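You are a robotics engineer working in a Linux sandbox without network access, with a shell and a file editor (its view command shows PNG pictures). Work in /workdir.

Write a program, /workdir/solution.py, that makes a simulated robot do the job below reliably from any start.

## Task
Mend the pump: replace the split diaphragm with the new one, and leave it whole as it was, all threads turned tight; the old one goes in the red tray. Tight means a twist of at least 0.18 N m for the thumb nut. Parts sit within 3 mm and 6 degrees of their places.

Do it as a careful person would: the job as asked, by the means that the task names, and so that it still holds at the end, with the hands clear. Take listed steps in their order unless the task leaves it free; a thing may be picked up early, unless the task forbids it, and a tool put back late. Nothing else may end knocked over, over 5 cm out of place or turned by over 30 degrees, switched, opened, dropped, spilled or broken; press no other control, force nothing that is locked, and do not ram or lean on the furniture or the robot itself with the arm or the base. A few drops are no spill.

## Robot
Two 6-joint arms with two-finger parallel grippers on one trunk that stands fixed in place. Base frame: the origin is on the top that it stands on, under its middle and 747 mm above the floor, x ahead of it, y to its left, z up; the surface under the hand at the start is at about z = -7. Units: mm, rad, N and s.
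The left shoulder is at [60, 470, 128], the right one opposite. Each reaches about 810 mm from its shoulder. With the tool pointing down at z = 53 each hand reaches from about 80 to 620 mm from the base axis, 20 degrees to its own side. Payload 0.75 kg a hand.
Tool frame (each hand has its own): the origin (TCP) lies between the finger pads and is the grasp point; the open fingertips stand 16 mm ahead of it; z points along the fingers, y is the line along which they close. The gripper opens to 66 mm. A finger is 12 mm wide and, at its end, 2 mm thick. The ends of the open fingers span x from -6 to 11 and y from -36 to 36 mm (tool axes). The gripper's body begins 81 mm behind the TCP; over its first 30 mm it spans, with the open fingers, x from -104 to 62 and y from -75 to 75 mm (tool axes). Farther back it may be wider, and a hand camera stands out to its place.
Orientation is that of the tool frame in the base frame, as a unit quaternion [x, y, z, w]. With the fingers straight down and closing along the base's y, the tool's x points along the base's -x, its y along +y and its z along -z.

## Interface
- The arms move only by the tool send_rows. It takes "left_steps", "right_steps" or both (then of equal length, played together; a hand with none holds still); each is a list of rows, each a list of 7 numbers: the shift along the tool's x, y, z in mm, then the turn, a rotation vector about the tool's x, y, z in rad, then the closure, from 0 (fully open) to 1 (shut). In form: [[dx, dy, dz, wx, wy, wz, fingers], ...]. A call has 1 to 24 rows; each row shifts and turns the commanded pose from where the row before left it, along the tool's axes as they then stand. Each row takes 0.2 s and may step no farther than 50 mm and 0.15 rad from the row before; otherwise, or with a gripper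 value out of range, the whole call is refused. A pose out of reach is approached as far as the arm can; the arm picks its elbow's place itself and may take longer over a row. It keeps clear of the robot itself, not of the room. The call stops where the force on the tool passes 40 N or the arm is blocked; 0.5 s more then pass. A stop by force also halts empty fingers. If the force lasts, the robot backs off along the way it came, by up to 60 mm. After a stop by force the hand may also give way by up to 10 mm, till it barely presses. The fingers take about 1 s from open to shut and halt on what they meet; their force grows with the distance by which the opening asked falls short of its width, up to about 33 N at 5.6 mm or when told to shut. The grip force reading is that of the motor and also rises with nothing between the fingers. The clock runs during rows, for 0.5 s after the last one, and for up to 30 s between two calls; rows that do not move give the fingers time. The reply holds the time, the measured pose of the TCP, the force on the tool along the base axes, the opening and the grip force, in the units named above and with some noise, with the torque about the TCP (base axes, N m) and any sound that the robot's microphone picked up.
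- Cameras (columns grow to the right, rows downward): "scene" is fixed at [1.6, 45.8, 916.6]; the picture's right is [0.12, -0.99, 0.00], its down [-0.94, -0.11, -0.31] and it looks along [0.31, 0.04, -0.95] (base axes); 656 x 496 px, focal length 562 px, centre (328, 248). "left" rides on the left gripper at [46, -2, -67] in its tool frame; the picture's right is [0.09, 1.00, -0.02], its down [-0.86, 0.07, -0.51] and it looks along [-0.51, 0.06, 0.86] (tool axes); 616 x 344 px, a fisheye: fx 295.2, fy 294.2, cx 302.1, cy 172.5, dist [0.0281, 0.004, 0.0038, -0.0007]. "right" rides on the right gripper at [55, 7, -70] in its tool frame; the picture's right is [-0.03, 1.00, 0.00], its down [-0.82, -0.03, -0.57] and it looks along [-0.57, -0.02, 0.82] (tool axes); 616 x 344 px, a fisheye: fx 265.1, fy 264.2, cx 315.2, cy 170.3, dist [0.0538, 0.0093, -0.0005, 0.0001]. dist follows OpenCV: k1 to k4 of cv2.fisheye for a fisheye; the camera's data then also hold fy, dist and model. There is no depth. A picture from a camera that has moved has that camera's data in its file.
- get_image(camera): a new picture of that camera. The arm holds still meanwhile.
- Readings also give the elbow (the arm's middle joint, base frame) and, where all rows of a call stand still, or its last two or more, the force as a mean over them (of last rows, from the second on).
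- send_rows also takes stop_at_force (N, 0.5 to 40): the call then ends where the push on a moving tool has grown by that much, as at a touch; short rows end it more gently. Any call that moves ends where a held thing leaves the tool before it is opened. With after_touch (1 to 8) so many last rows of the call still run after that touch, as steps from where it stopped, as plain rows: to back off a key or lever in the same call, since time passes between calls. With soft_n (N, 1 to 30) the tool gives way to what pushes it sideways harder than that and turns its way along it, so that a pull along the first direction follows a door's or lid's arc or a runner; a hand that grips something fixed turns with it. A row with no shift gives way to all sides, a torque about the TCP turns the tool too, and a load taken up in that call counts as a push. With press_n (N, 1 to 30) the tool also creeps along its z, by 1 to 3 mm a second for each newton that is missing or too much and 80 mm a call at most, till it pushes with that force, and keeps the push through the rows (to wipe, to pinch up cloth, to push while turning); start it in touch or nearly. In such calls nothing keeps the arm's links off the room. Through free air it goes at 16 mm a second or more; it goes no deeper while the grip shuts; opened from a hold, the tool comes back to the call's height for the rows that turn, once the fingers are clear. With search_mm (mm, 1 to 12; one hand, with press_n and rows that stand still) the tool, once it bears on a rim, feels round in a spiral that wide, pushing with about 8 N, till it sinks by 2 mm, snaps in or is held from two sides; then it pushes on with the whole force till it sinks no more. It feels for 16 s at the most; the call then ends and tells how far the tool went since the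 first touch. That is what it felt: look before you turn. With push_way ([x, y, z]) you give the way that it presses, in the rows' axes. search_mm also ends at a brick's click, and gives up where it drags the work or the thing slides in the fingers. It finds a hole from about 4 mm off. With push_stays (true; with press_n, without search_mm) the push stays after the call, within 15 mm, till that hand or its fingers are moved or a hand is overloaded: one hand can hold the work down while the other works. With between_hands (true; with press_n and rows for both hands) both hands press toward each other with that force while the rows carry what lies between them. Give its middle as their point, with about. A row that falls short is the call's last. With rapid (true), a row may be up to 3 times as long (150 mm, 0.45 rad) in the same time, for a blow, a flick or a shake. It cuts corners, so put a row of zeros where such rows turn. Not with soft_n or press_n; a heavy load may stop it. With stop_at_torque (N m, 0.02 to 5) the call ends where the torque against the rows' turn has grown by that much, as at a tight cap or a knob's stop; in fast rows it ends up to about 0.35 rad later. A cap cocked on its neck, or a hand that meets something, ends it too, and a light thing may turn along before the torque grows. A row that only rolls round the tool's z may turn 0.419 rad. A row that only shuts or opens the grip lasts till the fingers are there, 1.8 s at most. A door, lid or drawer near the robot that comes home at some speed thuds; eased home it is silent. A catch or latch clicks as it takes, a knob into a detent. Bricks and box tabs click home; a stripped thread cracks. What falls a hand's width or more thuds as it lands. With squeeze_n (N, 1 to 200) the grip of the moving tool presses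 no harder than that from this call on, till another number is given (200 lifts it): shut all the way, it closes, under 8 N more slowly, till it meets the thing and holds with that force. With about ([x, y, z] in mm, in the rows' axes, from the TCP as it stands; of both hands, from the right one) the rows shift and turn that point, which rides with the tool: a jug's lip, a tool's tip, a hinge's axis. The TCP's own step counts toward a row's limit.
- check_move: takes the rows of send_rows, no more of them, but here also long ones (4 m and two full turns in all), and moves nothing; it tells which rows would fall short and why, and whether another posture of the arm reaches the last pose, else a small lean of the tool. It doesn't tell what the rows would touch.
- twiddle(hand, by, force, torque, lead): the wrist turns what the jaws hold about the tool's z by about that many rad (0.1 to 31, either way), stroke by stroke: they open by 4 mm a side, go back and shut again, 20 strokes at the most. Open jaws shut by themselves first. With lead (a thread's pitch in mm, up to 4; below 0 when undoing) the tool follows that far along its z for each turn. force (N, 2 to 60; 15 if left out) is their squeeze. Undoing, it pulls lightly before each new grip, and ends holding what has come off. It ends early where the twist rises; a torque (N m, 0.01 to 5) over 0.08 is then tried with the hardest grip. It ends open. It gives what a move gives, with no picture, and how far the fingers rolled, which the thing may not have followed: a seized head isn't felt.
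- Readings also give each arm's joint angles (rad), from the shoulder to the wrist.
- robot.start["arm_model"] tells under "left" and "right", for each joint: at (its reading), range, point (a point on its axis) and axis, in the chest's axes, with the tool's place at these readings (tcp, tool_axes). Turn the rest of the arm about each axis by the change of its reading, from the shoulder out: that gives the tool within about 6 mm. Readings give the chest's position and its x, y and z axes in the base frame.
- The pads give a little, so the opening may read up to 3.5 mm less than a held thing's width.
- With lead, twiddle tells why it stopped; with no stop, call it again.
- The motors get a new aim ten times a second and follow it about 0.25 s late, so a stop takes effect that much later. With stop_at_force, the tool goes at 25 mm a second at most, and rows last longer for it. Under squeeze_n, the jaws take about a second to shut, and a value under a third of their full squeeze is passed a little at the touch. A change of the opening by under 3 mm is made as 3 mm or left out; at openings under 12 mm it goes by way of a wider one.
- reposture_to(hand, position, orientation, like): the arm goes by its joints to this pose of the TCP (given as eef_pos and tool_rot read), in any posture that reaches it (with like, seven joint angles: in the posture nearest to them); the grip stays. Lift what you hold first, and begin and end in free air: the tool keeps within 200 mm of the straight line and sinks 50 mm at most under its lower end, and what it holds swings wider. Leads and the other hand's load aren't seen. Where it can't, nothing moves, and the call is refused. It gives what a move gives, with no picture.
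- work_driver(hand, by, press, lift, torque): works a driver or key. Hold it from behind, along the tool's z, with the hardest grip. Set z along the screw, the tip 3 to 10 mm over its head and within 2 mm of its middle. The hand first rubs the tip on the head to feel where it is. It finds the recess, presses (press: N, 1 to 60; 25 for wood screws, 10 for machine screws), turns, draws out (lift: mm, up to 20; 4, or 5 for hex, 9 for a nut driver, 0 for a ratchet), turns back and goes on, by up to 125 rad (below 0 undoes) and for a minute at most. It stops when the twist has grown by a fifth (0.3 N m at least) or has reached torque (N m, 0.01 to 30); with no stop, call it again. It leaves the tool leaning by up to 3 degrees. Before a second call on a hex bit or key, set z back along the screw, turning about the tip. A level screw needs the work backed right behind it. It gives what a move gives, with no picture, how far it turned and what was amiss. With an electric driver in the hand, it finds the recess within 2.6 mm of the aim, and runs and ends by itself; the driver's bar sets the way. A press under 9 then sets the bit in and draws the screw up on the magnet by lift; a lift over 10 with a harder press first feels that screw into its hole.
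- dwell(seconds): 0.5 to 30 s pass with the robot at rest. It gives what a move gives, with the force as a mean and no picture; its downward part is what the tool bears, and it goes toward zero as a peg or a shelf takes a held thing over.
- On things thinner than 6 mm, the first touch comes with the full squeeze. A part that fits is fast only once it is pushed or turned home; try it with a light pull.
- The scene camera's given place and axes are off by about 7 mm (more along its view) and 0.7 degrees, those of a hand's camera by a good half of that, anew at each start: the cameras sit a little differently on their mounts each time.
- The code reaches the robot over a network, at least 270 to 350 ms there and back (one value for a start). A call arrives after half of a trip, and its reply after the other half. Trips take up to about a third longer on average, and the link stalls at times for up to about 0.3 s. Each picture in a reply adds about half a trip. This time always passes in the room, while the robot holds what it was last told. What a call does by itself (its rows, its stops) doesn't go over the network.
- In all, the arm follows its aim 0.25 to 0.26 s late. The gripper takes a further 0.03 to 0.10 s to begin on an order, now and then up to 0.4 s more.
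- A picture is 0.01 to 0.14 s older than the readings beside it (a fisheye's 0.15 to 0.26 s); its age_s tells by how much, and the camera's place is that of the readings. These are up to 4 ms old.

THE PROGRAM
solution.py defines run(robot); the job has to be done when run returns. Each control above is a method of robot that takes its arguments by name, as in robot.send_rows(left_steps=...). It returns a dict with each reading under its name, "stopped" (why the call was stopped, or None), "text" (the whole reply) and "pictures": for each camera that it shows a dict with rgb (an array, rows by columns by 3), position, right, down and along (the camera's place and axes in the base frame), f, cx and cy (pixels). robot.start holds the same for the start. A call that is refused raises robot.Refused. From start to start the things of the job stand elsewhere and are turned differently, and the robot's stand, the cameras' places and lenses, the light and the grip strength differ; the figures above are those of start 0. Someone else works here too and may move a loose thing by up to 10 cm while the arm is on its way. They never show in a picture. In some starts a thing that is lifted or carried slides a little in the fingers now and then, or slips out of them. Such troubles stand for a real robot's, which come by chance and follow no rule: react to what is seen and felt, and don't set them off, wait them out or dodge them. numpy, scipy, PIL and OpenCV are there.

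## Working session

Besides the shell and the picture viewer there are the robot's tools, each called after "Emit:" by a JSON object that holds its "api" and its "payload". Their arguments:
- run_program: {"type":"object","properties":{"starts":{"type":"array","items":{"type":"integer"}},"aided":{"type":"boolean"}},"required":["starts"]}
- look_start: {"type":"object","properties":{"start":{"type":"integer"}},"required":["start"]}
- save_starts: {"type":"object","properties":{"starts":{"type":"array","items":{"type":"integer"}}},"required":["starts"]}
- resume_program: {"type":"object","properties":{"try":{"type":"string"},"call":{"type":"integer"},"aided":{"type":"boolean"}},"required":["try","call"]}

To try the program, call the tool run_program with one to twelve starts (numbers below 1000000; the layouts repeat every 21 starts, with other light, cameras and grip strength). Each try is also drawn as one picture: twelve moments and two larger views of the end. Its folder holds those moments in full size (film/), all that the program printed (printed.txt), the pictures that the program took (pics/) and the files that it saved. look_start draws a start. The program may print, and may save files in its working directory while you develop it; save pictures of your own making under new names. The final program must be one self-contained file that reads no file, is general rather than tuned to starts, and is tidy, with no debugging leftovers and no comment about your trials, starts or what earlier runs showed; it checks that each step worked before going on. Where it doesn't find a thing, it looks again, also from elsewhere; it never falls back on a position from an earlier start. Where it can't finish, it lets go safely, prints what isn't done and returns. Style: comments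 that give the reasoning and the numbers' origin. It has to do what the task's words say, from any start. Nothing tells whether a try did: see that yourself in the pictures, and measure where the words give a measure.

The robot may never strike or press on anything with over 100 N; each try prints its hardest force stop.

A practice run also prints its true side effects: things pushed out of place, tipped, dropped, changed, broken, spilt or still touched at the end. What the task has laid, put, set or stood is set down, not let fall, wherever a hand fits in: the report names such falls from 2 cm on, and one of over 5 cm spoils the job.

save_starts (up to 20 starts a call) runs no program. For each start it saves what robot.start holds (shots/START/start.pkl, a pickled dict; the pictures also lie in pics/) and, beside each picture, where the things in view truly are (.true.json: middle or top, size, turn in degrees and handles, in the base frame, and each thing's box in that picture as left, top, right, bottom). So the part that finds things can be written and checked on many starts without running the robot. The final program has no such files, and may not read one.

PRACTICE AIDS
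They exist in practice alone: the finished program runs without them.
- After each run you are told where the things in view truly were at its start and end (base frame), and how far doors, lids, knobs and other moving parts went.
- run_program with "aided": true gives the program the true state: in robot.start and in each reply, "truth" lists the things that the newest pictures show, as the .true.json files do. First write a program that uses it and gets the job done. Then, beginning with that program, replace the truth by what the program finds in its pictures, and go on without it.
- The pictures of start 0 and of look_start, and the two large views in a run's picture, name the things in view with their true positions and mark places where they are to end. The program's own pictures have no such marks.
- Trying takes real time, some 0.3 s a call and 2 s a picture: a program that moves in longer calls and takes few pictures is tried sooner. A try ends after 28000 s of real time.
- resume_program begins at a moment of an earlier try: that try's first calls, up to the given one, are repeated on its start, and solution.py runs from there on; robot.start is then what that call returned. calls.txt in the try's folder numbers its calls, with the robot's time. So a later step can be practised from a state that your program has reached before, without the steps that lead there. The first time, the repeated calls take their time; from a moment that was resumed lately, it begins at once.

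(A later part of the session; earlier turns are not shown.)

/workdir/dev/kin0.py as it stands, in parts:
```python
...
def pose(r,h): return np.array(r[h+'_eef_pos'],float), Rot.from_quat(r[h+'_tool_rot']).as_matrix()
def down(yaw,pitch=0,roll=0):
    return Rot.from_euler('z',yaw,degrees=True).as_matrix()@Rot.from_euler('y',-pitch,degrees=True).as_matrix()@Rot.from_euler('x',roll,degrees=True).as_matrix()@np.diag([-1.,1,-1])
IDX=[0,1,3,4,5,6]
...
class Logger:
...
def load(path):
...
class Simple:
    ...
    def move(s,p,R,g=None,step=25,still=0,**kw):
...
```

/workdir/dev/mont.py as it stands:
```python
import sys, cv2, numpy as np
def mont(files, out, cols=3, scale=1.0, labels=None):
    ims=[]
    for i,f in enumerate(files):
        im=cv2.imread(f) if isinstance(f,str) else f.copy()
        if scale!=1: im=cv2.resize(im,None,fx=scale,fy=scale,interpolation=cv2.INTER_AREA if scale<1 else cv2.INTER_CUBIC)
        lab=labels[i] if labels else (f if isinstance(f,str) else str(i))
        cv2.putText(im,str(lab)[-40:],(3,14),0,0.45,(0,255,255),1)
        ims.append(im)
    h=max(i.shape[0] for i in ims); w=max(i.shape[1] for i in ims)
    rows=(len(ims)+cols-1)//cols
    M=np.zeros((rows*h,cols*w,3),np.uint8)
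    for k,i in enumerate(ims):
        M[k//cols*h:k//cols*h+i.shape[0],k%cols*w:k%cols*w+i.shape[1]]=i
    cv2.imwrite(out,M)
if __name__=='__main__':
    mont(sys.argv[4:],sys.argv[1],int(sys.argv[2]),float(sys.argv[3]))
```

View /workdir/view/a.png

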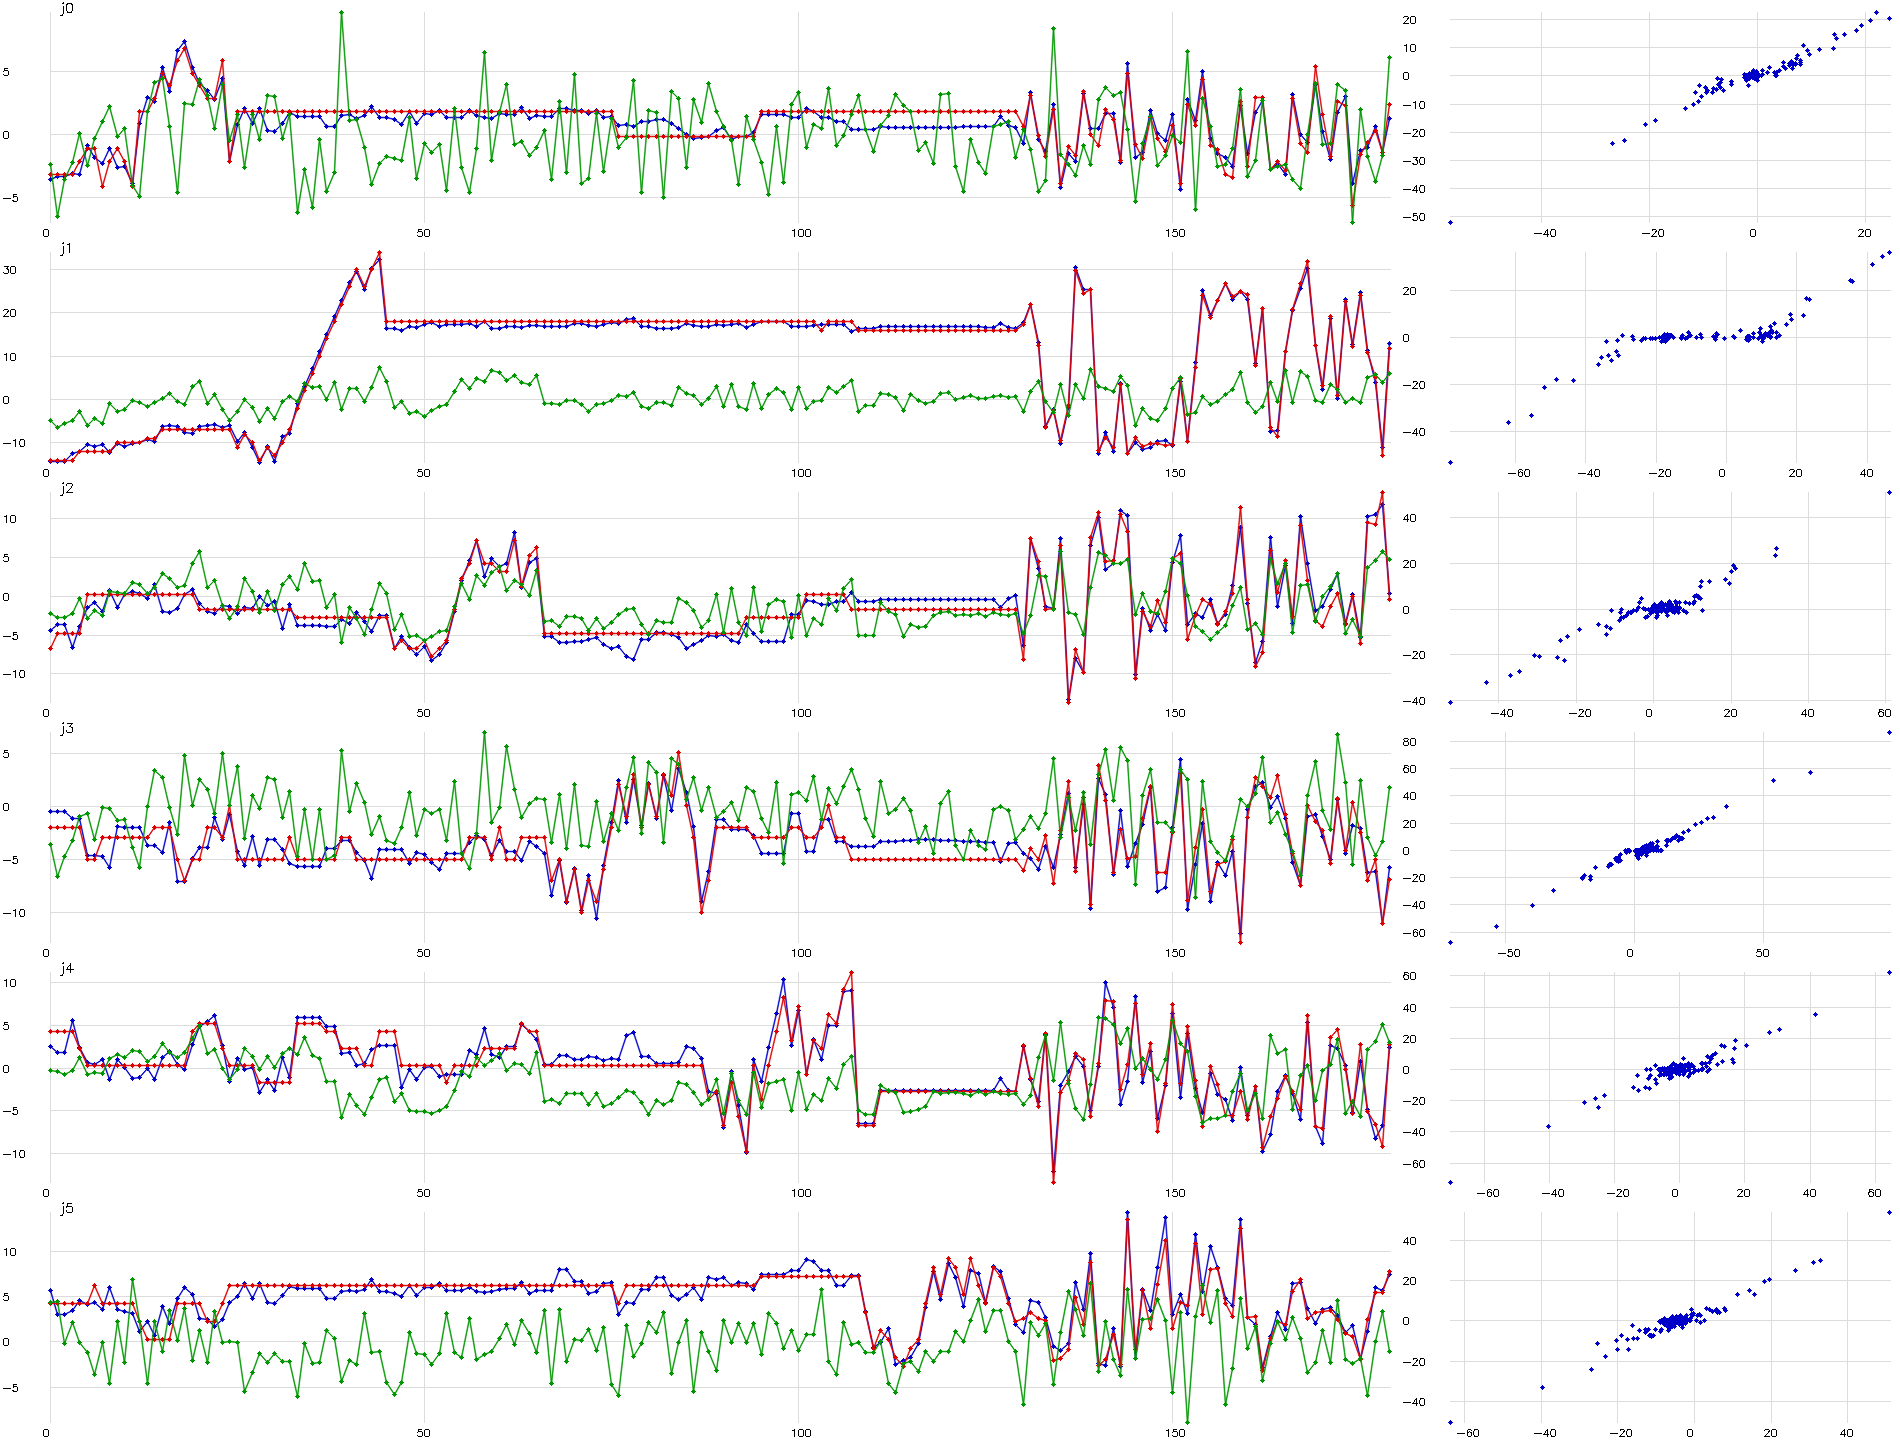

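```bash
cd /workdir; cp dev/kin0.py solution.py; cat >> solution.py <<'E'
def run(robot):
    sys.stdout=open('out.txt','w',buffering=1)
    robot=Logger(robot); rng=np.random.default_rng(0)
    T={t['name']:t for t in robot.start['truth']}
    c=np.array(T['pump cover']['centre'])
    L=Simple(robot,'left');Rr=Simple(robot,'right')
    for A,B,sg in ((L,Rr,1),(Rr,L,-1)):
        B.move([280,-sg*420,260],down(0))
        A.move([200,sg*240,200],down(0))
        A.move([200,sg*240,70],down(-sg*20,-10),still=2)
        for g in (0,0.3,0.6,0.8,1):
            A.move(*A.cmd,g=g,still=3); robot.get_image(camera=A.h)
        A.move([200,sg*240,200],down(0),g=0)
        for yaw in list(np.linspace(60,-200,18))+list(np.linspace(-200,60,14)):
            R=down(sg*yaw,rng.normal()*8,rng.normal()*8)
            d=R@np.array([-0.3+rng.normal()*0.06,rng.normal()*0.12,0.95])
            cam=c+[0,0,20]-d*rng.uniform(150,215)
            A.move(cam-R@np.array([50,0,-70]),R,still=2); robot.get_image(camera=A.h)
        A.move([280,sg*420,260],down(0))
    robot.get_image(camera='scene')
E
```

```text
(no output)
```

Emit:
{"api": "run_program", "payload": {"starts": [0,17,21], "aided": true}}

```text
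start 0: the program ran to its end; ended at 220 s after 159 calls; force stops 0; side effects: none; picture: runs/004_start0/film.png
truly, at the start (base frame, mm): air pump middle [225.0, 37.0, 27.0], turned -74.0 degrees; pump cover middle [226.0, 32.0, 27.0], turned -74.0 degrees; new diaphragm middle [301.0, 301.0, 4.0], turned 143.0 degrees; thumb nut middle [208.0, 93.0, 57.0], turned -32.0 degrees; thumb nut middle [244.0, -30.0, 58.0], turned -79.0 degrees; scrap top [379.0, -33.0, -3.0], turned 60.0 degrees; red tray middle [379.0, -33.0, 3.0], turned 60.0 degrees; air pump leaflet middle [590.0, 83.0, 126.0], turned -101.0 degrees; spares board middle [410.0, 329.0, -3.0], turned -56.0 degrees; teal t-shirt middle [294.0, -407.0, 28.0], its own corners (two of the hem, then the upper outer ends) [[305.0, -472.0, -6.0], [270.0, -411.0, -6.0], [329.0, -307.0, -6.0], [338.0, -393.0, -6.0]], the middle of its top edge [319.0, -397.0, 70.0], 17% lying open
truly, at the end (base frame, mm): air pump middle [225.0, 37.0, 27.0], turned -74.0 degrees; pump cover middle [226.0, 32.0, 27.0], turned -74.0 degrees; new diaphragm middle [301.0, 301.0, 4.0], turned 143.0 degrees; thumb nut middle [208.0, 93.0, 57.0], turned -32.0 degrees; thumb nut middle [244.0, -30.0, 58.0], turned -79.0 degrees; scrap top [379.0, -33.0, -3.0], turned 60.0 degrees; teal t-shirt middle [294.0, -407.0, 28.0], its own corners (two of the hem, then the upper outer ends) [[305.0, -472.0, -6.0], [270.0, -411.0, -6.0], [329.0, -307.0, -6.0], [338.0, -393.0, -6.0]], the middle of its top edge [319.0, -397.0, 70.0], 17% lying open; spares board middle [410.0, 329.0, -3.0], turned -56.0 degrees; orange towel middle [527.0, 546.0, 14.0], its own corners [[439.0, 575.0, -6.0], [459.0, 478.0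, -6.0], [515.0, 425.0, -4.0], [634.0, 597.0, -6.0]], 23% lying open

start 17: the program ran to its end; ended at 224 s after 159 calls; force stops 0; side effects: none; picture: runs/004_start17/film.png
truly, at the start (base frame, mm): air pump middle [215.0, 65.0, 35.0], turned -72.0 degrees; pump cover middle [217.0, 59.0, 36.0], turned -72.0 degrees; new diaphragm middle [313.0, 370.0, 9.0], turned -102.0 degrees; thumb nut middle [195.0, 127.0, 68.0], turned -72.0 degrees; thumb nut middle [239.0, -8.0, 69.0], turned -131.0 degrees; scrap top [356.0, -136.0, 1.0], turned -80.0 degrees; red tray middle [356.0, -136.0, 8.0], turned -80.0 degrees; spares board middle [251.0, 265.0, 2.0], turned -19.0 degrees; air pump leaflet middle [548.0, 44.0, 130.0], turned -96.0 degrees; teal t-shirt middle [432.0, -432.0, 33.0], its own corners (two of the hem, then the upper outer ends) [[459.0, -491.0, -1.0], [410.0, -443.0, -1.0], [439.0, -326.0, -1.0], [470.0, -407.0, -1.0]], the middle of its top edge [453.0, -416.0, 74.0], 17% lying open
truly, at the end (base frame, mm): air pump middle [215.0, 65.0, 35.0], turned -72.0 degrees; pump cover middle [217.0, 59.0, 36.0], turned -72.0 degrees; new diaphragm middle [313.0, 370.0, 9.0], turned -102.0 degrees; thumb nut middle [195.0, 127.0, 68.0], turned -72.0 degrees; thumb nut middle [239.0, -8.0, 69.0], turned -131.0 degrees; scrap top [356.0, -136.0, 1.0], turned -80.0 degrees; teal t-shirt middle [432.0, -432.0, 33.0], its own corners (two of the hem, then the upper outer ends) [[459.0, -491.0, -1.0], [410.0, -443.0, -1.0], [439.0, -326.0, -1.0], [470.0, -407.0, -1.0]], the middle of its top edge [453.0, -416.0, 74.0], 17% lying open; spares board middle [251.0, 265.0, 2.0], turned -19.0 degrees; orange towel middle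 [401.0, 548.0, 19.0], its own corners [[308.0, 553.0, -1.0], [353.0, 465.0, -2.0], [422.0, 429.0, 0.0], [491.0, 626.0, -2.0]], 23% lying open; red tray middle [356.0, -136.0, 8.0], turned -80.0 degrees

start 21: the program ran to its end; ended at 211 s after 159 calls; force stops 0; side effects: none; picture: runs/004_start21/film.png
truly, at the start (base frame, mm): air pump middle [225.0, 37.0, 27.0], turned -74.0 degrees; pump cover middle [226.0, 32.0, 27.0], turned -74.0 degrees; new diaphragm middle [301.0, 301.0, 4.0], turned 143.0 degrees; thumb nut middle [208.0, 93.0, 57.0], turned -32.0 degrees; thumb nut middle [244.0, -30.0, 58.0], turned -79.0 degrees; scrap top [379.0, -33.0, -3.0], turned 60.0 degrees; red tray middle [379.0, -33.0, 3.0], turned 60.0 degrees; teal t-shirt middle [295.0, -407.0, 28.0], its own corners (two of the hem, then the upper outer ends) [[305.0, -471.0, -6.0], [271.0, -411.0, -6.0], [329.0, -307.0, -6.0], [338.0, -393.0, -6.0]], the middle of its top edge [319.0, -397.0, 70.0], 17% lying open; air pump leaflet middle [590.0, 83.0, 126.0], turned -101.0 degrees; spares board middle [410.0, 329.0, -3.0], turned -56.0 degrees
truly, at the end (base frame, mm): air pump middle [225.0, 37.0, 27.0], turned -74.0 degrees; pump cover middle [226.0, 32.0, 27.0], turned -74.0 degrees; new diaphragm middle [301.0, 301.0, 4.0], turned 143.0 degrees; thumb nut middle [208.0, 93.0, 57.0], turned -32.0 degrees; thumb nut middle [244.0, -30.0, 58.0], turned -79.0 degrees; scrap top [379.0, -33.0, -3.0], turned 60.0 degrees; teal t-shirt middle [295.0, -407.0, 28.0], its own corners (two of the hem, then the upper outer ends) [[305.0, -471.0, -6.0], [271.0, -411.0, -6.0], [329.0, -307.0, -6.0], [338.0, -393.0, -6.0]], the middle of its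 top edge [319.0, -397.0, 70.0], 17% lying open; spares board middle [410.0, 329.0, -3.0], turned -56.0 degrees; orange towel middle [527.0, 546.0, 14.0], its own corners [[438.0, 576.0, -6.0], [459.0, 478.0, -6.0], [515.0, 425.0, -4.0], [633.0, 597.0, -6.0]], 23% lying open
```

```bash
cd /workdir; cat > dev/cam0.py <<'E'
import numpy as np, cv2
class Cam:
    def __init__(s,p):
        s.p=np.array(p['position'],float); R=np.array([p['right'],p['down'],p['along']],float).T
        U,_,V=np.linalg.svd(R); s.R=U@V
        s.f=np.array([p['f'],p.get('fy',p['f'])]); s.c=np.array([p['cx'],p['cy']]); s.k=np.array(p['dist']) if p.get('model')=='fisheye' else None
        s.rgb=p['rgb']
    def proj_c(s,X):
        X=np.asarray(X,float)
        if s.k is None: return X[...,:2]/X[...,2:]*s.f+s.c
        r=np.hypot(X[...,0],X[...,1])+1e-12; t=np.arctan2(r,X[...,2]); t2=t*t
        d=t*(1+t2*(s.k[0]+t2*(s.k[1]+t2*(s.k[2]+t2*s.k[3]))))
        return X[...,:2]*(d/r)[...,None]*s.f+s.c
    def proj(s,X): return s.proj_c((np.asarray(X,float)-s.p)@s.R)
    def ray_c(s,uv):
        m=(np.asarray(uv,float)-s.c)/s.f; d=np.linalg.norm(m,axis=-1)+1e-12
        if s.k is None: t=np.arctan(d)
        else:
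            t=d.copy()
            for i in range(10): t2=t*t; t=d/(1+t2*(s.k[0]+t2*(s.k[1]+t2*(s.k[2]+t2*s.k[3]))))
        return np.concatenate([m*(np.sin(t)/d)[...,None],np.cos(t)[...,None]],-1)
    def ray(s,uv): return s.ray_c(uv)@s.R.T
E
cat > dev/an2.py <<'E'
import sys; sys.path.insert(0,'/workdir/dev')
from kin0 import *; from cam0 import *; from mont import mont
ims=[];labs=[];fi=[]
for run in ('004_start0','004_start17','004_start21'):
    L=load(f'runs/{run}/log.pkl'); st=L[0][2]
    nuts=[np.r_[t['centre'][:2],t['foot_top_z'][1]] for t in st['truth'] if t['name']=='thumb nut']
    k=0
    for n,kw,r in L:
        if n=='get_image' and kw['camera']!='scene':
            c=Cam(r['pictures'][kw['camera']]); im=c.rgb[...,::-1].copy()
            if k%37 in (0,2): fi.append(im[70:270,150:470].copy())
            if k%37 in (7,13,19):
                for u in c.proj(nuts): cv2.circle(im,tuple(int(x) for x in u),3,(0,255,0),-1)
                ims.append(im);labs.append(f'{run} {k}')
            k+=1
mont(ims,'view/a.png',3,0.8,labs); mont(fi,'view/b.png',4,1.5)
E
python3 dev/an2.py
```

```text
(no output)
```

View /workdir/view/a.png

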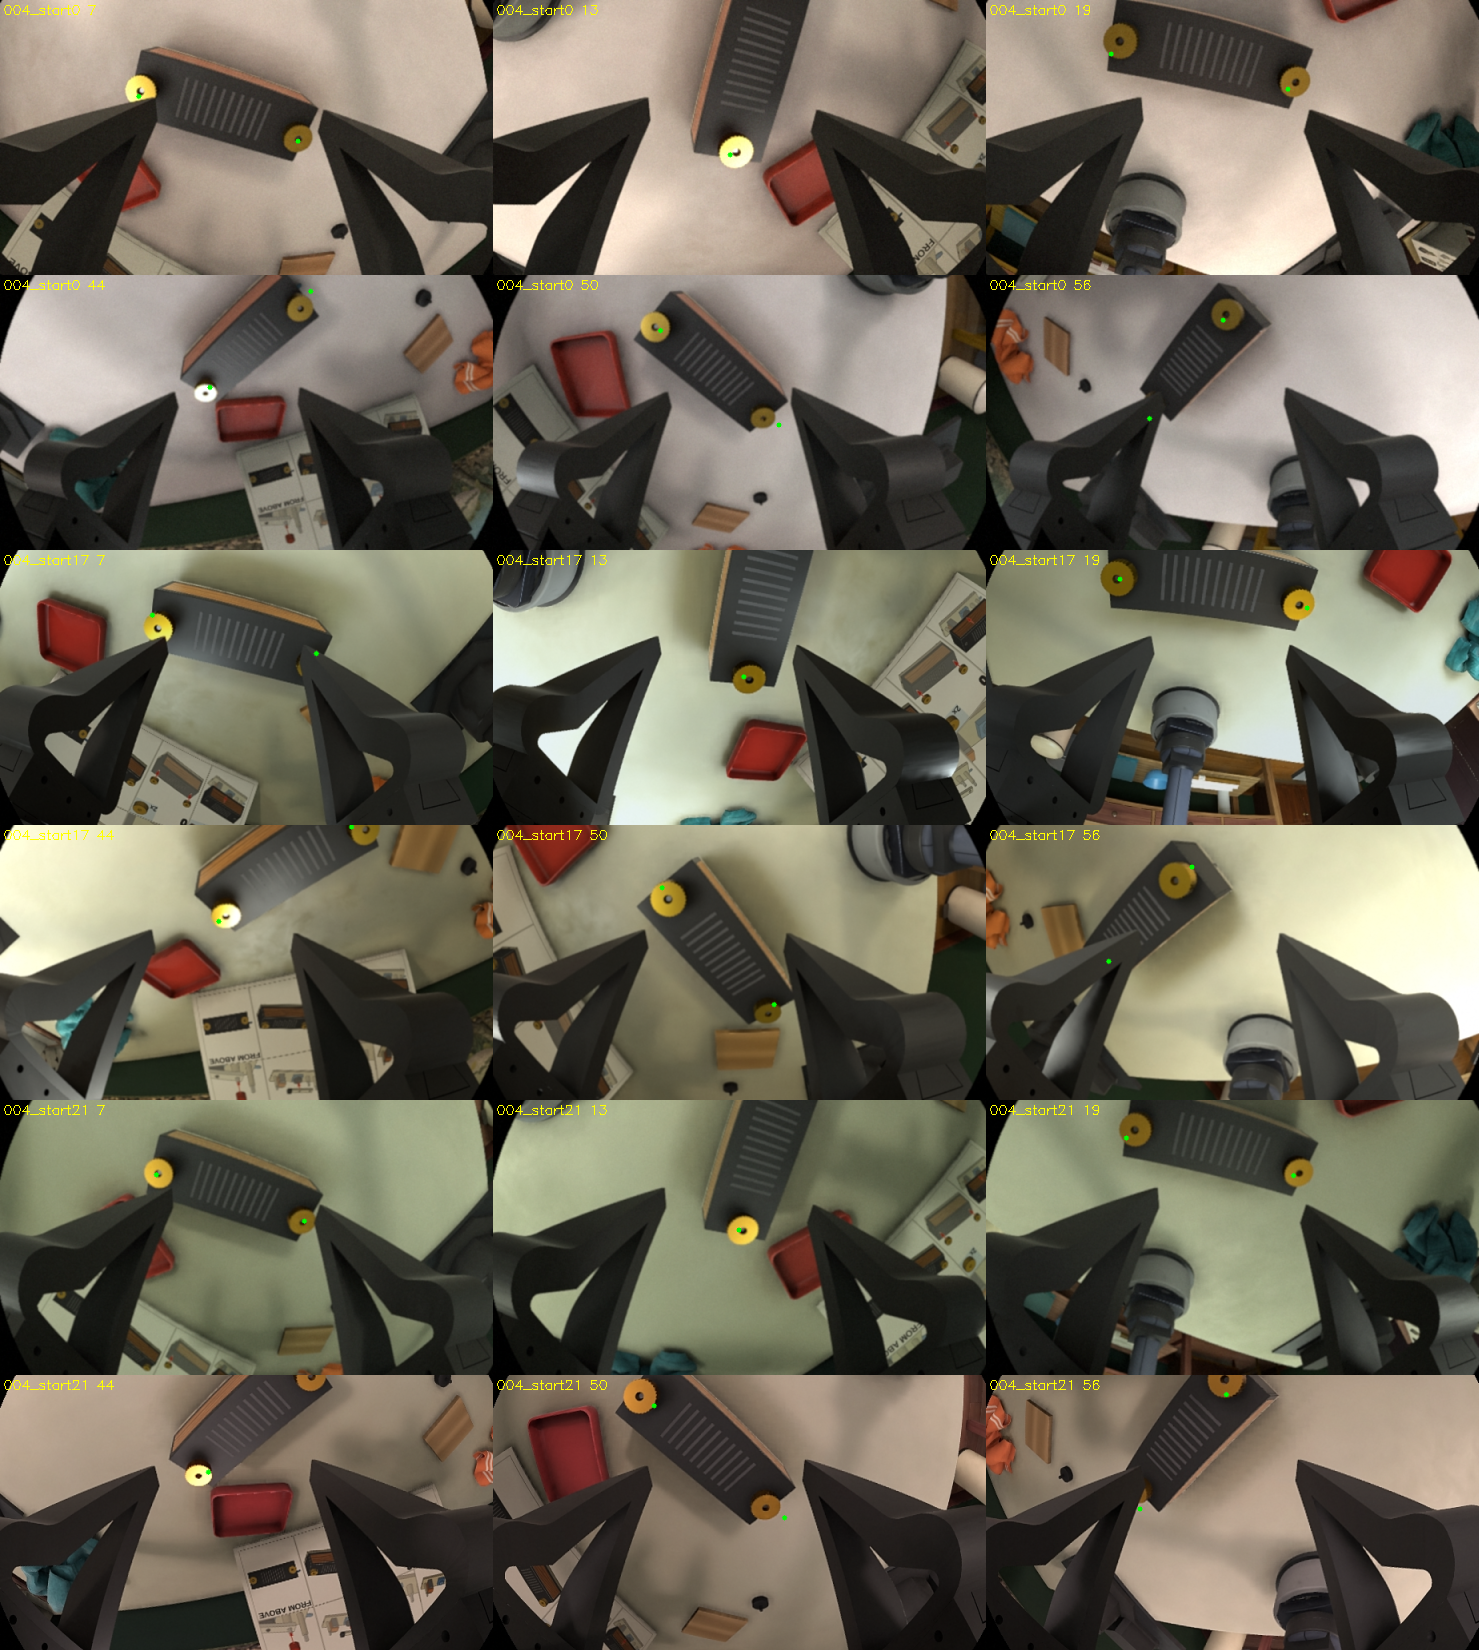

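View /workdir/view/b.png

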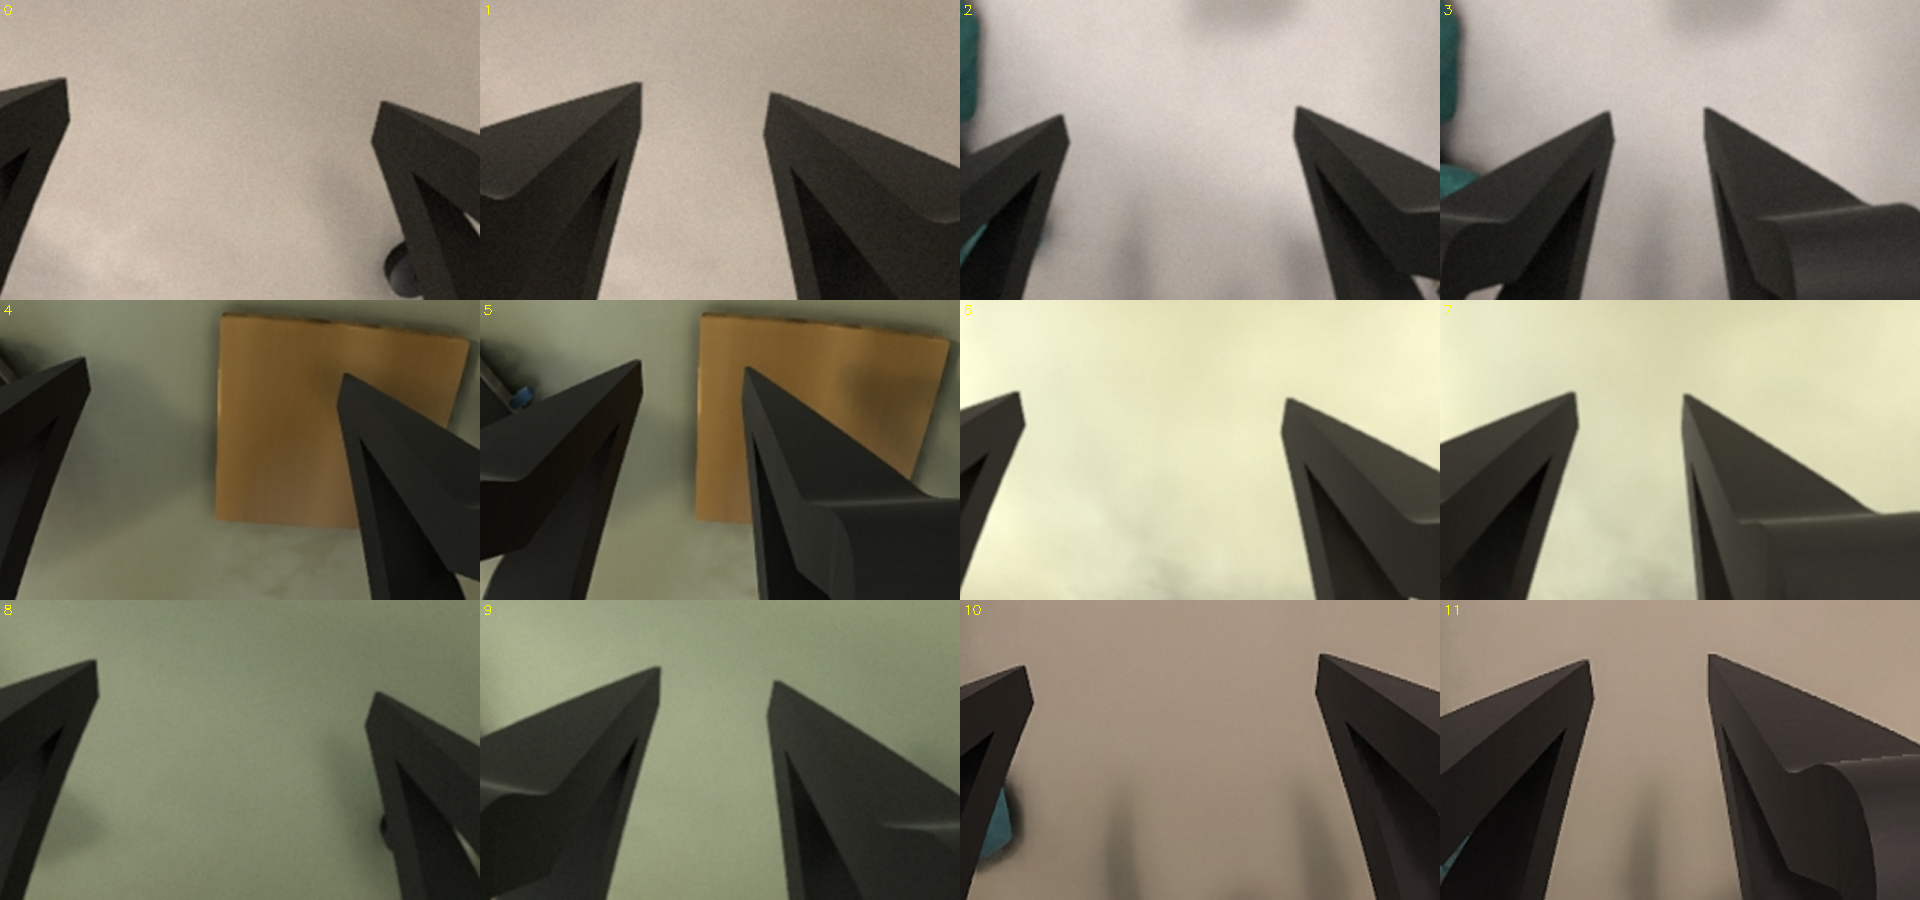

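```bash
cd /workdir; mkdir -p src; cat > src/10_geom.py <<'E'
# ---------------------------------------------------------------- poses and cameras

def rot(v):
    return cv2.Rodrigues(np.asarray(v, float))[0]


def rotvec(R):
    return Rotation.from_matrix(R).as_rotvec()


def frame(R, p):
    T = np.eye(4)
    T[:3, :3], T[:3, 3] = R, p
    return T


def at(x=0.0, y=0.0, z=0.0, yaw=0.0):
    return frame(rot([0, 0, yaw]), [x, y, z])


def inv(T):
    return frame(T[:3, :3].T, -T[:3, :3].T @ T[:3, 3])


def carry(T, points):
    return np.asarray(points, float) @ T[:3, :3].T + T[:3, 3]


def from_six(v):
    return frame(rot(v[3:6]), v[:3])


def to_six(T):
    return np.r_[T[:3, 3], rotvec(T[:3, :3])]


def heading(T):
    return np.arctan2(T[1, 0], T[0, 0])


def wrap(angle, period=2 * np.pi):
    return (angle + period / 2) % period - period / 2


def unit(v):
    return v / (np.linalg.norm(v, axis=-1, keepdims=True) + 1e-12)


def sample(image, uv):
    """Bilinear lookup at an (n, m, 2) array of pixel places."""
    return cv2.remap(image, np.asarray(uv, np.float32), None, cv2.INTER_LINEAR,
                     borderMode=cv2.BORDER_REPLICATE)


class Picture:
    """One picture with its lens and the camera pose that the robot reports."""

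    def __init__(self, data):
        self.rgb = np.asarray(data["rgb"], np.float32)
        axes = np.array([data["right"], data["down"], data["along"]], float).T
        self.read = frame(Rotation.from_matrix(axes).as_matrix(), data["position"])
        self.focal = np.array([data["f"], data.get("fy", data["f"])])
        self.centre = np.array([data["cx"], data["cy"]]) - 0.5   # pixel middles are at .5
        self.dist = np.array(data["dist"]) if data.get("model") == "fisheye" else None
        self.size = np.array(self.rgb.shape[1::-1])
        self._slopes = {}

    def _stretch(self, angle):
        a, k = angle * angle, self.dist
        return 1 + a * (k[0] + a * (k[1] + a * (k[2] + a * k[3])))

    def project(self, X):
        if self.dist is None:
            return X[..., :2] / np.maximum(X[..., 2:], 1.0) * self.focal + self.centre
        r = np.hypot(X[..., 0], X[..., 1]) + 1e-9
        angle = np.minimum(np.arctan2(r, X[..., 2]), 1.6)
        return X[..., :2] * (angle * self._stretch(angle) / r)[..., None] * self.focal + self.centre

    def rays(self, uv):
        m = (np.asarray(uv, float) - self.centre) / self.focal
        r = np.linalg.norm(m, axis=-1, keepdims=True) + 1e-9
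        angle = np.arctan(r)
        if self.dist is not None:
            for _ in range(10):
                angle = r / self._stretch(angle)
        return np.concatenate([m / r * np.sin(angle), np.cos(angle)], -1)

    def inside(self, uv, margin=4):
        ok = np.all((uv > margin) & (uv < self.size - 1 - margin), axis=-1)
        if self.dist is not None:                                # a fisheye's corners are black
            ok &= np.linalg.norm(uv - self.centre, axis=-1) < 300
        return ok

    def slopes(self, blur):
        """Colour gradients along the columns and rows, and the local mean colour."""
        if blur not in self._slopes:
            soft = cv2.GaussianBlur(self.rgb, (0, 0), blur)
            gain = 2.5 * np.hypot(blur, 1.0) / 8    # makes a step's peak slope equal its height
            self._slopes[blur] = (cv2.Sobel(soft, -1, 1, 0, scale=gain),
                                  cv2.Sobel(soft, -1, 0, 1, scale=gain),
                                  cv2.GaussianBlur(soft, (0, 0), blur + 1.0) + DARK)
        return self._slopes[blur]


E
cat > src/20_shape.py <<'E'
# ---------------------------------------------------------------- shapes and their edges

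DARK = 18.0       # added to grey levels before ratios are taken, so that grain in black stays small
# Rough colours as the cameras show them; only the direction of a contrast is used.
PAINT = {"table": (165, 160, 148), "cover": (62, 60, 58), "vent": (105, 103, 100),
         "wood": (150, 105, 62), "brass": (170, 128, 42), "hole": (35, 32, 28),
         "cream": (170, 160, 132), "blue": (48, 85, 125), "red": (150, 45, 42),
         "rubber": (32, 31, 31), "steel": (135, 135, 135), "copper": (150, 80, 42),
         "iron": (72, 70, 70), "finger": (42, 41, 40)}
COLOURS = np.array(list(PAINT.values()), float)
# Brightness and two colour differences; the latter count more as shadows leave them alone.
OPPONENT = np.array([[1 / 3, 1 / 3, 1 / 3], [1.2, -1.2, 0], [0.6, 0.6, -1.2]], np.float32)


def box(x0, x1, y0, y1, z0, z1, paint, edges=True):
    return [0, (x0 + x1) / 2, (y0 + y1) / 2, (x1 - x0) / 2, (y1 - y0) / 2, z0, z1,
            list(PAINT).index(paint), edges]


def disc(x, y, radius, z0, z1, paint, edges=True):
    return [1, x, y, radius, radius, z0, z1, list(PAINT).index(paint), edges]


class Shape:
    """A rigid part made of upright boxes and cylinders."""

    def __init__(self, solids, step=2.0):
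        self.solids, self.step = np.array(solids, float), step

    def outline(self, eye):
        """Points on all edges and contours as seen from eye: places, tangents, edge numbers."""
        runs = []

        def line(a, b):
            a, b = np.array(a), np.array(b)
            length = np.linalg.norm(b - a)
            if length > 2:
                n = int(np.clip(length / self.step, 2, 24))
                t = (np.arange(n)[:, None] + 0.7) / (n + 0.4)
                runs.append((a + t * (b - a), np.tile((b - a) / length, (n, 1))))

        for is_round, x, y, hx, hy, z0, z1, _, edges in self.solids:
            if not edges:
                continue
            levels = (z1, z0) if z1 - z0 > 0.5 else (z1,)
            if is_round:
                a = np.linspace(0, 2 * np.pi, 4 * int(np.clip(2 * hx / self.step, 3, 12)), False)
                ring = np.c_[np.cos(a), np.sin(a), 0 * a]
                for z in levels:
                    for arc in np.split(ring, 4):
                        runs.append(([x, y, z] + hx * arc, arc[:, [1, 0, 2]] * [-1, 1, 0]))
                way = np.arctan2(eye[1] - y, eye[0] - x)
                half = np.arccos(min(1.0, hx / np.hypot(eye[0] - x, eye[1] - y)))
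                corners = [(x + hx * np.cos(b), y + hx * np.sin(b))
                           for b in (way - half, way + half) if half > 0.3]
            else:
                corners = [(x - hx, y - hy), (x + hx, y - hy), (x + hx, y + hy), (x - hx, y + hy)]
                for z in levels:
                    for i in range(4):
                        line((*corners[i - 1], z), (*corners[i], z))
            for corner in corners:
                line((*corner, z0), (*corner, z1))
        number = np.concatenate([np.full(len(p), i) for i, (p, _) in enumerate(runs)])
        return np.vstack([p for p, _ in runs]), np.vstack([t for _, t in runs]), number

    def cast(self, eye, rays, shrink=0.0):
        """First hit of each ray: how far (in ray lengths), its paint, and the face (0 is level)."""
        is_round, x, y, hx, hy, z0, z1, paint, _ = self.solids.T
        hx, hy = hx - shrink, hy - shrink
        dx, dy, dz = (np.where(abs(rays) < 1e-9, 1e-9, rays).T)[:, :, None]
        ox, oy = eye[0] - x, eye[1] - y

        def slab(low, high, d):
            return np.minimum(low / d, high / d), np.maximum(low / d, high / d)

        x_in, x_out = slab(-hx - ox, hx - ox, dx)
        y_in, y_out = slab(-hy - oy, hy - oy, dy)
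        z_in, z_out = slab(z0 + shrink - eye[2], z1 - shrink - eye[2], dz)
        a, b = dx * dx + dy * dy, dx * ox + dy * oy
        square = b * b - a * (ox * ox + oy * oy - hx * hx)
        root = np.sqrt(np.maximum(square, 0))
        side_in = np.where(is_round, np.where(square > 0, (-b - root) / a, np.inf),
                           np.maximum(x_in, y_in))
        side_out = np.where(is_round, (-b + root) / a, np.minimum(x_out, y_out))
        t = np.maximum(side_in, z_in)
        t[(t > np.minimum(side_out, z_out)) | (t < 0)] = np.inf
        face = np.where(z_in >= side_in, 0, np.where(is_round, 3 + np.arange(len(x)), 1 + (x_in > y_in)))
        first = (np.arange(len(rays)), t.argmin(1))
        return t[first], paint[first[1]].astype(int), face[first]


def trace(scene, rays, shrink=0.0):
    """Casts camera rays at (shape, pose in the camera's frame, size) triples."""
    far, paint, face = np.full(len(rays), np.inf), np.zeros(len(rays), int), np.zeros(len(rays), int)
    for shape, T, size in scene:
        t, p, f = shape.cast(inv(T)[:3, 3] / size, rays @ T[:3, :3] / size, shrink)
        nearer = t < far
        far[nearer], paint[nearer], face[nearer] = t[nearer], p[nearer], f[nearer]
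    return far, paint, face


def visible_edges(picture, scene, index, hidden):
    """The edge points of one thing of the scene that should show, with their expected contrast."""
    shape, T, size = scene[index]
    points, tangents, number = shape.outline(inv(T)[:3, 3] / size)
    X = carry(T, points * size)
    uv = picture.project(X)
    keep = picture.inside(uv) & ~hidden(uv, X)
    keep[keep] = trace(scene, X[keep], 0.02)[0] > 0.9995
    points, number, X, uv = points[keep], number[keep], X[keep], uv[keep]
    along = picture.project(X + 0.1 * tangents[keep] @ T[:3, :3].T) - uv
    normal = unit(along[:, ::-1] * [1, -1])
    (far_a, paint_a, face_a), (far_b, paint_b, face_b) = (
        trace(scene, picture.rays(uv + side * normal)) for side in (-1.3, 1.3))

    def shade(paint, face):                       # the light comes from above
        return np.log(COLOURS[paint] * np.where(face, 0.75, 1.0)[:, None] + DARK) @ OPPONENT.T

    contrast = shade(paint_b, face_b) - shade(paint_a, face_a)
    known = np.linalg.norm(contrast, axis=1) > 0.36
    # An edge that runs toward the camera is too short to measure.
    keep = (((paint_a != paint_b) | (face_a != face_b))
            & (np.linalg.norm(along, axis=1) * np.linalg.norm(X, axis=1) > 0.025 * picture.focal[0]))
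    edges = {"point": points, "uv": uv, "normal": normal, "contrast": unit(contrast), "known": known,
             "number": number + 1000 * index, "thing": np.full(len(uv), index)}
    return {key: value[keep] for key, value in edges.items()}


def edge_strength(picture, edges, uv, blur):
    """How much the places uv (edge points by tries) look like their edges, and the raw slope."""
    du, dv, mean = picture.slopes(blur)
    normal = edges["normal"].astype(np.float32)
    slope = sample(du, uv) * normal[:, None, :1] + sample(dv, uv) * normal[:, None, 1:]
    step = (slope / sample(mean, uv)) @ OPPONENT.T
    whole = np.sqrt(np.einsum("ijk,ijk->ij", step, step)) + 1e-6
    agree = np.maximum(np.einsum("ijk,ik->ij", step, edges["contrast"].astype(np.float32)), 0)
    return np.where(edges["known"][:, None], agree * agree / whole, 0.6 * whole), slope


def find_edges(picture, edges, uv, reach, blur):
    """The likeliest edge within reach pixels across each point: offset, weight, and way to bright."""
    offsets = np.arange(-reach - 1, reach + 2, dtype=np.float32)
    strength, slope = edge_strength(
        picture, edges, uv[:, None] + offsets[None, :, None] * edges["normal"][:, None], blur)
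    steep = np.linalg.norm(slope, axis=2)
    peak = (steep[:, 1:-1] >= steep[:, :-2]) & (steep[:, 1:-1] > steep[:, 2:])
    sure = peak * strength[:, 1:-1] ** 2 / (strength[:, 1:-1] ** 2 + 0.13 ** 2)
    rows = np.arange(len(uv))
    best = (sure * np.exp(-(offsets[1:-1] / reach) ** 2)).argmax(1)
    before, top, after = steep[rows, best], steep[rows, best + 1], steep[rows, best + 2]
    fraction = np.clip(0.5 * (after - before) / np.maximum(2 * top - before - after, 1e-6), -0.5, 0.5)
    weight = sure[rows, best] * (sure[rows, best] > 0.15) * picture.inside(uv)
    return offsets[best + 1] + fraction, weight, np.tanh(slope[rows, best + 1].mean(1) / 60)


def align(picture, edges, flow):
    """Fits edge points to a picture.

    flow (points by 2 by unknowns) tells how the points move in the picture per standard deviation
    of each unknown. Returns the unknowns, their information matrix, and each point's misfit and
    support (0 to 1).
    """
    count, unknowns = len(flow), flow.shape[2]
    across = np.einsum("ij,ijk->ik", edges["normal"], flow)
    spread = np.sqrt((flow ** 2).sum((1, 2)).mean() / 2)          # pixels of doubt
    # Errors along one edge go together, so a long edge counts like a few points only.
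    _, which, members = np.unique(edges["number"], return_inverse=True, return_counts=True)
    trust = np.where(edges["known"], 1.0, 0.4) / (0.5 ** 2 + members[which] * 0.3 ** 2)

    def refine(u, reaches):
        for reach in reaches:
            offset, weight, bright = find_edges(picture, edges, edges["uv"] + flow @ u, reach,
                                                0.8 if reach < 6 else 1.6)
            # One more unknown: bright areas bleed over dark ones by a fraction of a pixel.
            A, target = np.c_[across, 0.3 * bright], across @ u + offset
            misfit = offset
            for _ in range(3):
                support = weight / (1 + (misfit / (0.45 * reach)) ** 2) ** 2
                w = support * trust * min(1.0, (3 / reach) ** 2)
                information = A.T @ (A * w[:, None]) + np.eye(unknowns + 1)
                solution = np.linalg.solve(information, A.T @ (w * target))
                misfit = target - A @ solution
            u = solution[:-1]
        merit = 2 * (support * trust).sum() - 0.5 * u @ u
        return merit, u, np.linalg.inv(information)[:-1, :-1], misfit, support

    guesses = [np.zeros(unknowns)]
    if spread > 1.5:
        # Too unsure to go to the nearest edge: try poses drawn from the doubt, coarse to fine.
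        rng = np.random.default_rng(0)
        some = rng.choice(count, min(count, 220), False, trust / trust.sum())
        few = {key: value[some] for key, value in edges.items()}
        tries, width = 1.2 * rng.standard_normal((2500, unknowns)), 0.4
        for blur in (3.2, 1.6, 1.6) if spread > 7 else (1.6, 1.6):
            uv = few["uv"][:, None] + (flow[some] @ tries.T).transpose(0, 2, 1)
            strength = edge_strength(picture, few, uv, blur)[0]
            score = (strength / (strength + 0.3)).mean(0) - 0.0005 * (tries ** 2).sum(1)
            kept = []
            for i in np.argsort(-score)[:200]:
                if all(np.abs(uv[:, i] - uv[:, k]).mean() > 0.7 * blur for k in kept):
                    kept.append(i)
                if len(kept) == 12:
                    break
            best = tries[kept]
            jitter = width * rng.standard_normal((len(best), 90, unknowns)) * rng.random((1, 90, 1))
            tries, width = np.vstack([best, (best[:, None] + jitter).reshape(-1, unknowns)]), width * 0.6
        guesses += list(best[:5])
    fits = [refine(u, (5, 3, 2) if spread > 1.0 else (3, 2)) for u in guesses]
    return refine(max(fits, key=lambda fit: fit[0])[1], (3, 2, 2))[1:]


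E
cat > src/00_head.py <<'E'
import cv2
import numpy as np
from scipy.spatial.transform import Rotation

E
cat > dev/lib.py <<'E'
import sys; sys.path.insert(0,'/workdir/dev')
for f in ('00_head','10_geom','20_shape'): exec(open(f'/workdir/src/{f}.py').read())
from kin0 import load, Kin, IDX, pose
from mont import mont
from plot import panel, save
np.set_printoptions(precision=2,suppress=True,linewidth=200)
def pics(run):
    L=load(f'/workdir/runs/{run}/log.pkl'); out=[]; last=L[0][2]
    for n,kw,r in L:
        if 'left_eef_pos' in r: last=r
        if n=='get_image':
            p=Picture(r['pictures'][kw['camera']]); p.cam=kw['camera']; p.r=last; p.truth=r.get('truth'); out.append(p)
    return L[0][2],out
def ortho(p,T,xr,yr,z,k=5):
    xs=np.arange(*xr,1/k); ys=np.arange(*yr,1/k)
    G=np.stack(list(np.meshgrid(xs,ys[::-1]))+[np.full((len(ys),len(xs)),z)],-1)
    return sample(p.rgb,p.project(carry(T,G)))[...,::-1].clip(0,255).astype(np.uint8).copy()
E
cat > dev/an3.py <<'E'
from lib import *
import pickle
# fingers in the tool frame: rectify onto the pad planes
ims=[]
for run in ('004_start0','004_start17','004_start21'):
    st,P=pics(run)
    for p in (P[0],P[37]):
        Tt=frame(pose(p.r,p.cam)[1],pose(p.r,p.cam)[0]); C=inv(Tt)@p.read; print(C[:3,3])
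        for sg in (-1,1):
            xs=np.arange(-30,30,.2);zs=np.arange(30,-60,-.2)
            X,Z=np.meshgrid(xs,zs); G=np.stack([X,X*0+sg*33,Z],-1)
            im=sample(p.rgb,p.project(carry(inv(C),G)))[...,::-1].astype(np.uint8).copy()
            im=(255*(im/255.)**0.6).astype(np.uint8)
            im[::50]=(0,255,0); im[:,::50]=(0,255,0)
            ims.append(im)
mont(ims,'/workdir/view/a.png',6)
E
python3 dev/an3.py
```

```text
[ 46.72  -0.87 -67.54]
[ 55.43   6.75 -70.63]
[ 50.38   4.09 -71.99]
[ 49.85   8.63 -72.42]
[ 52.7   -0.31 -71.71]
[ 46.54   6.18 -69.93]
```

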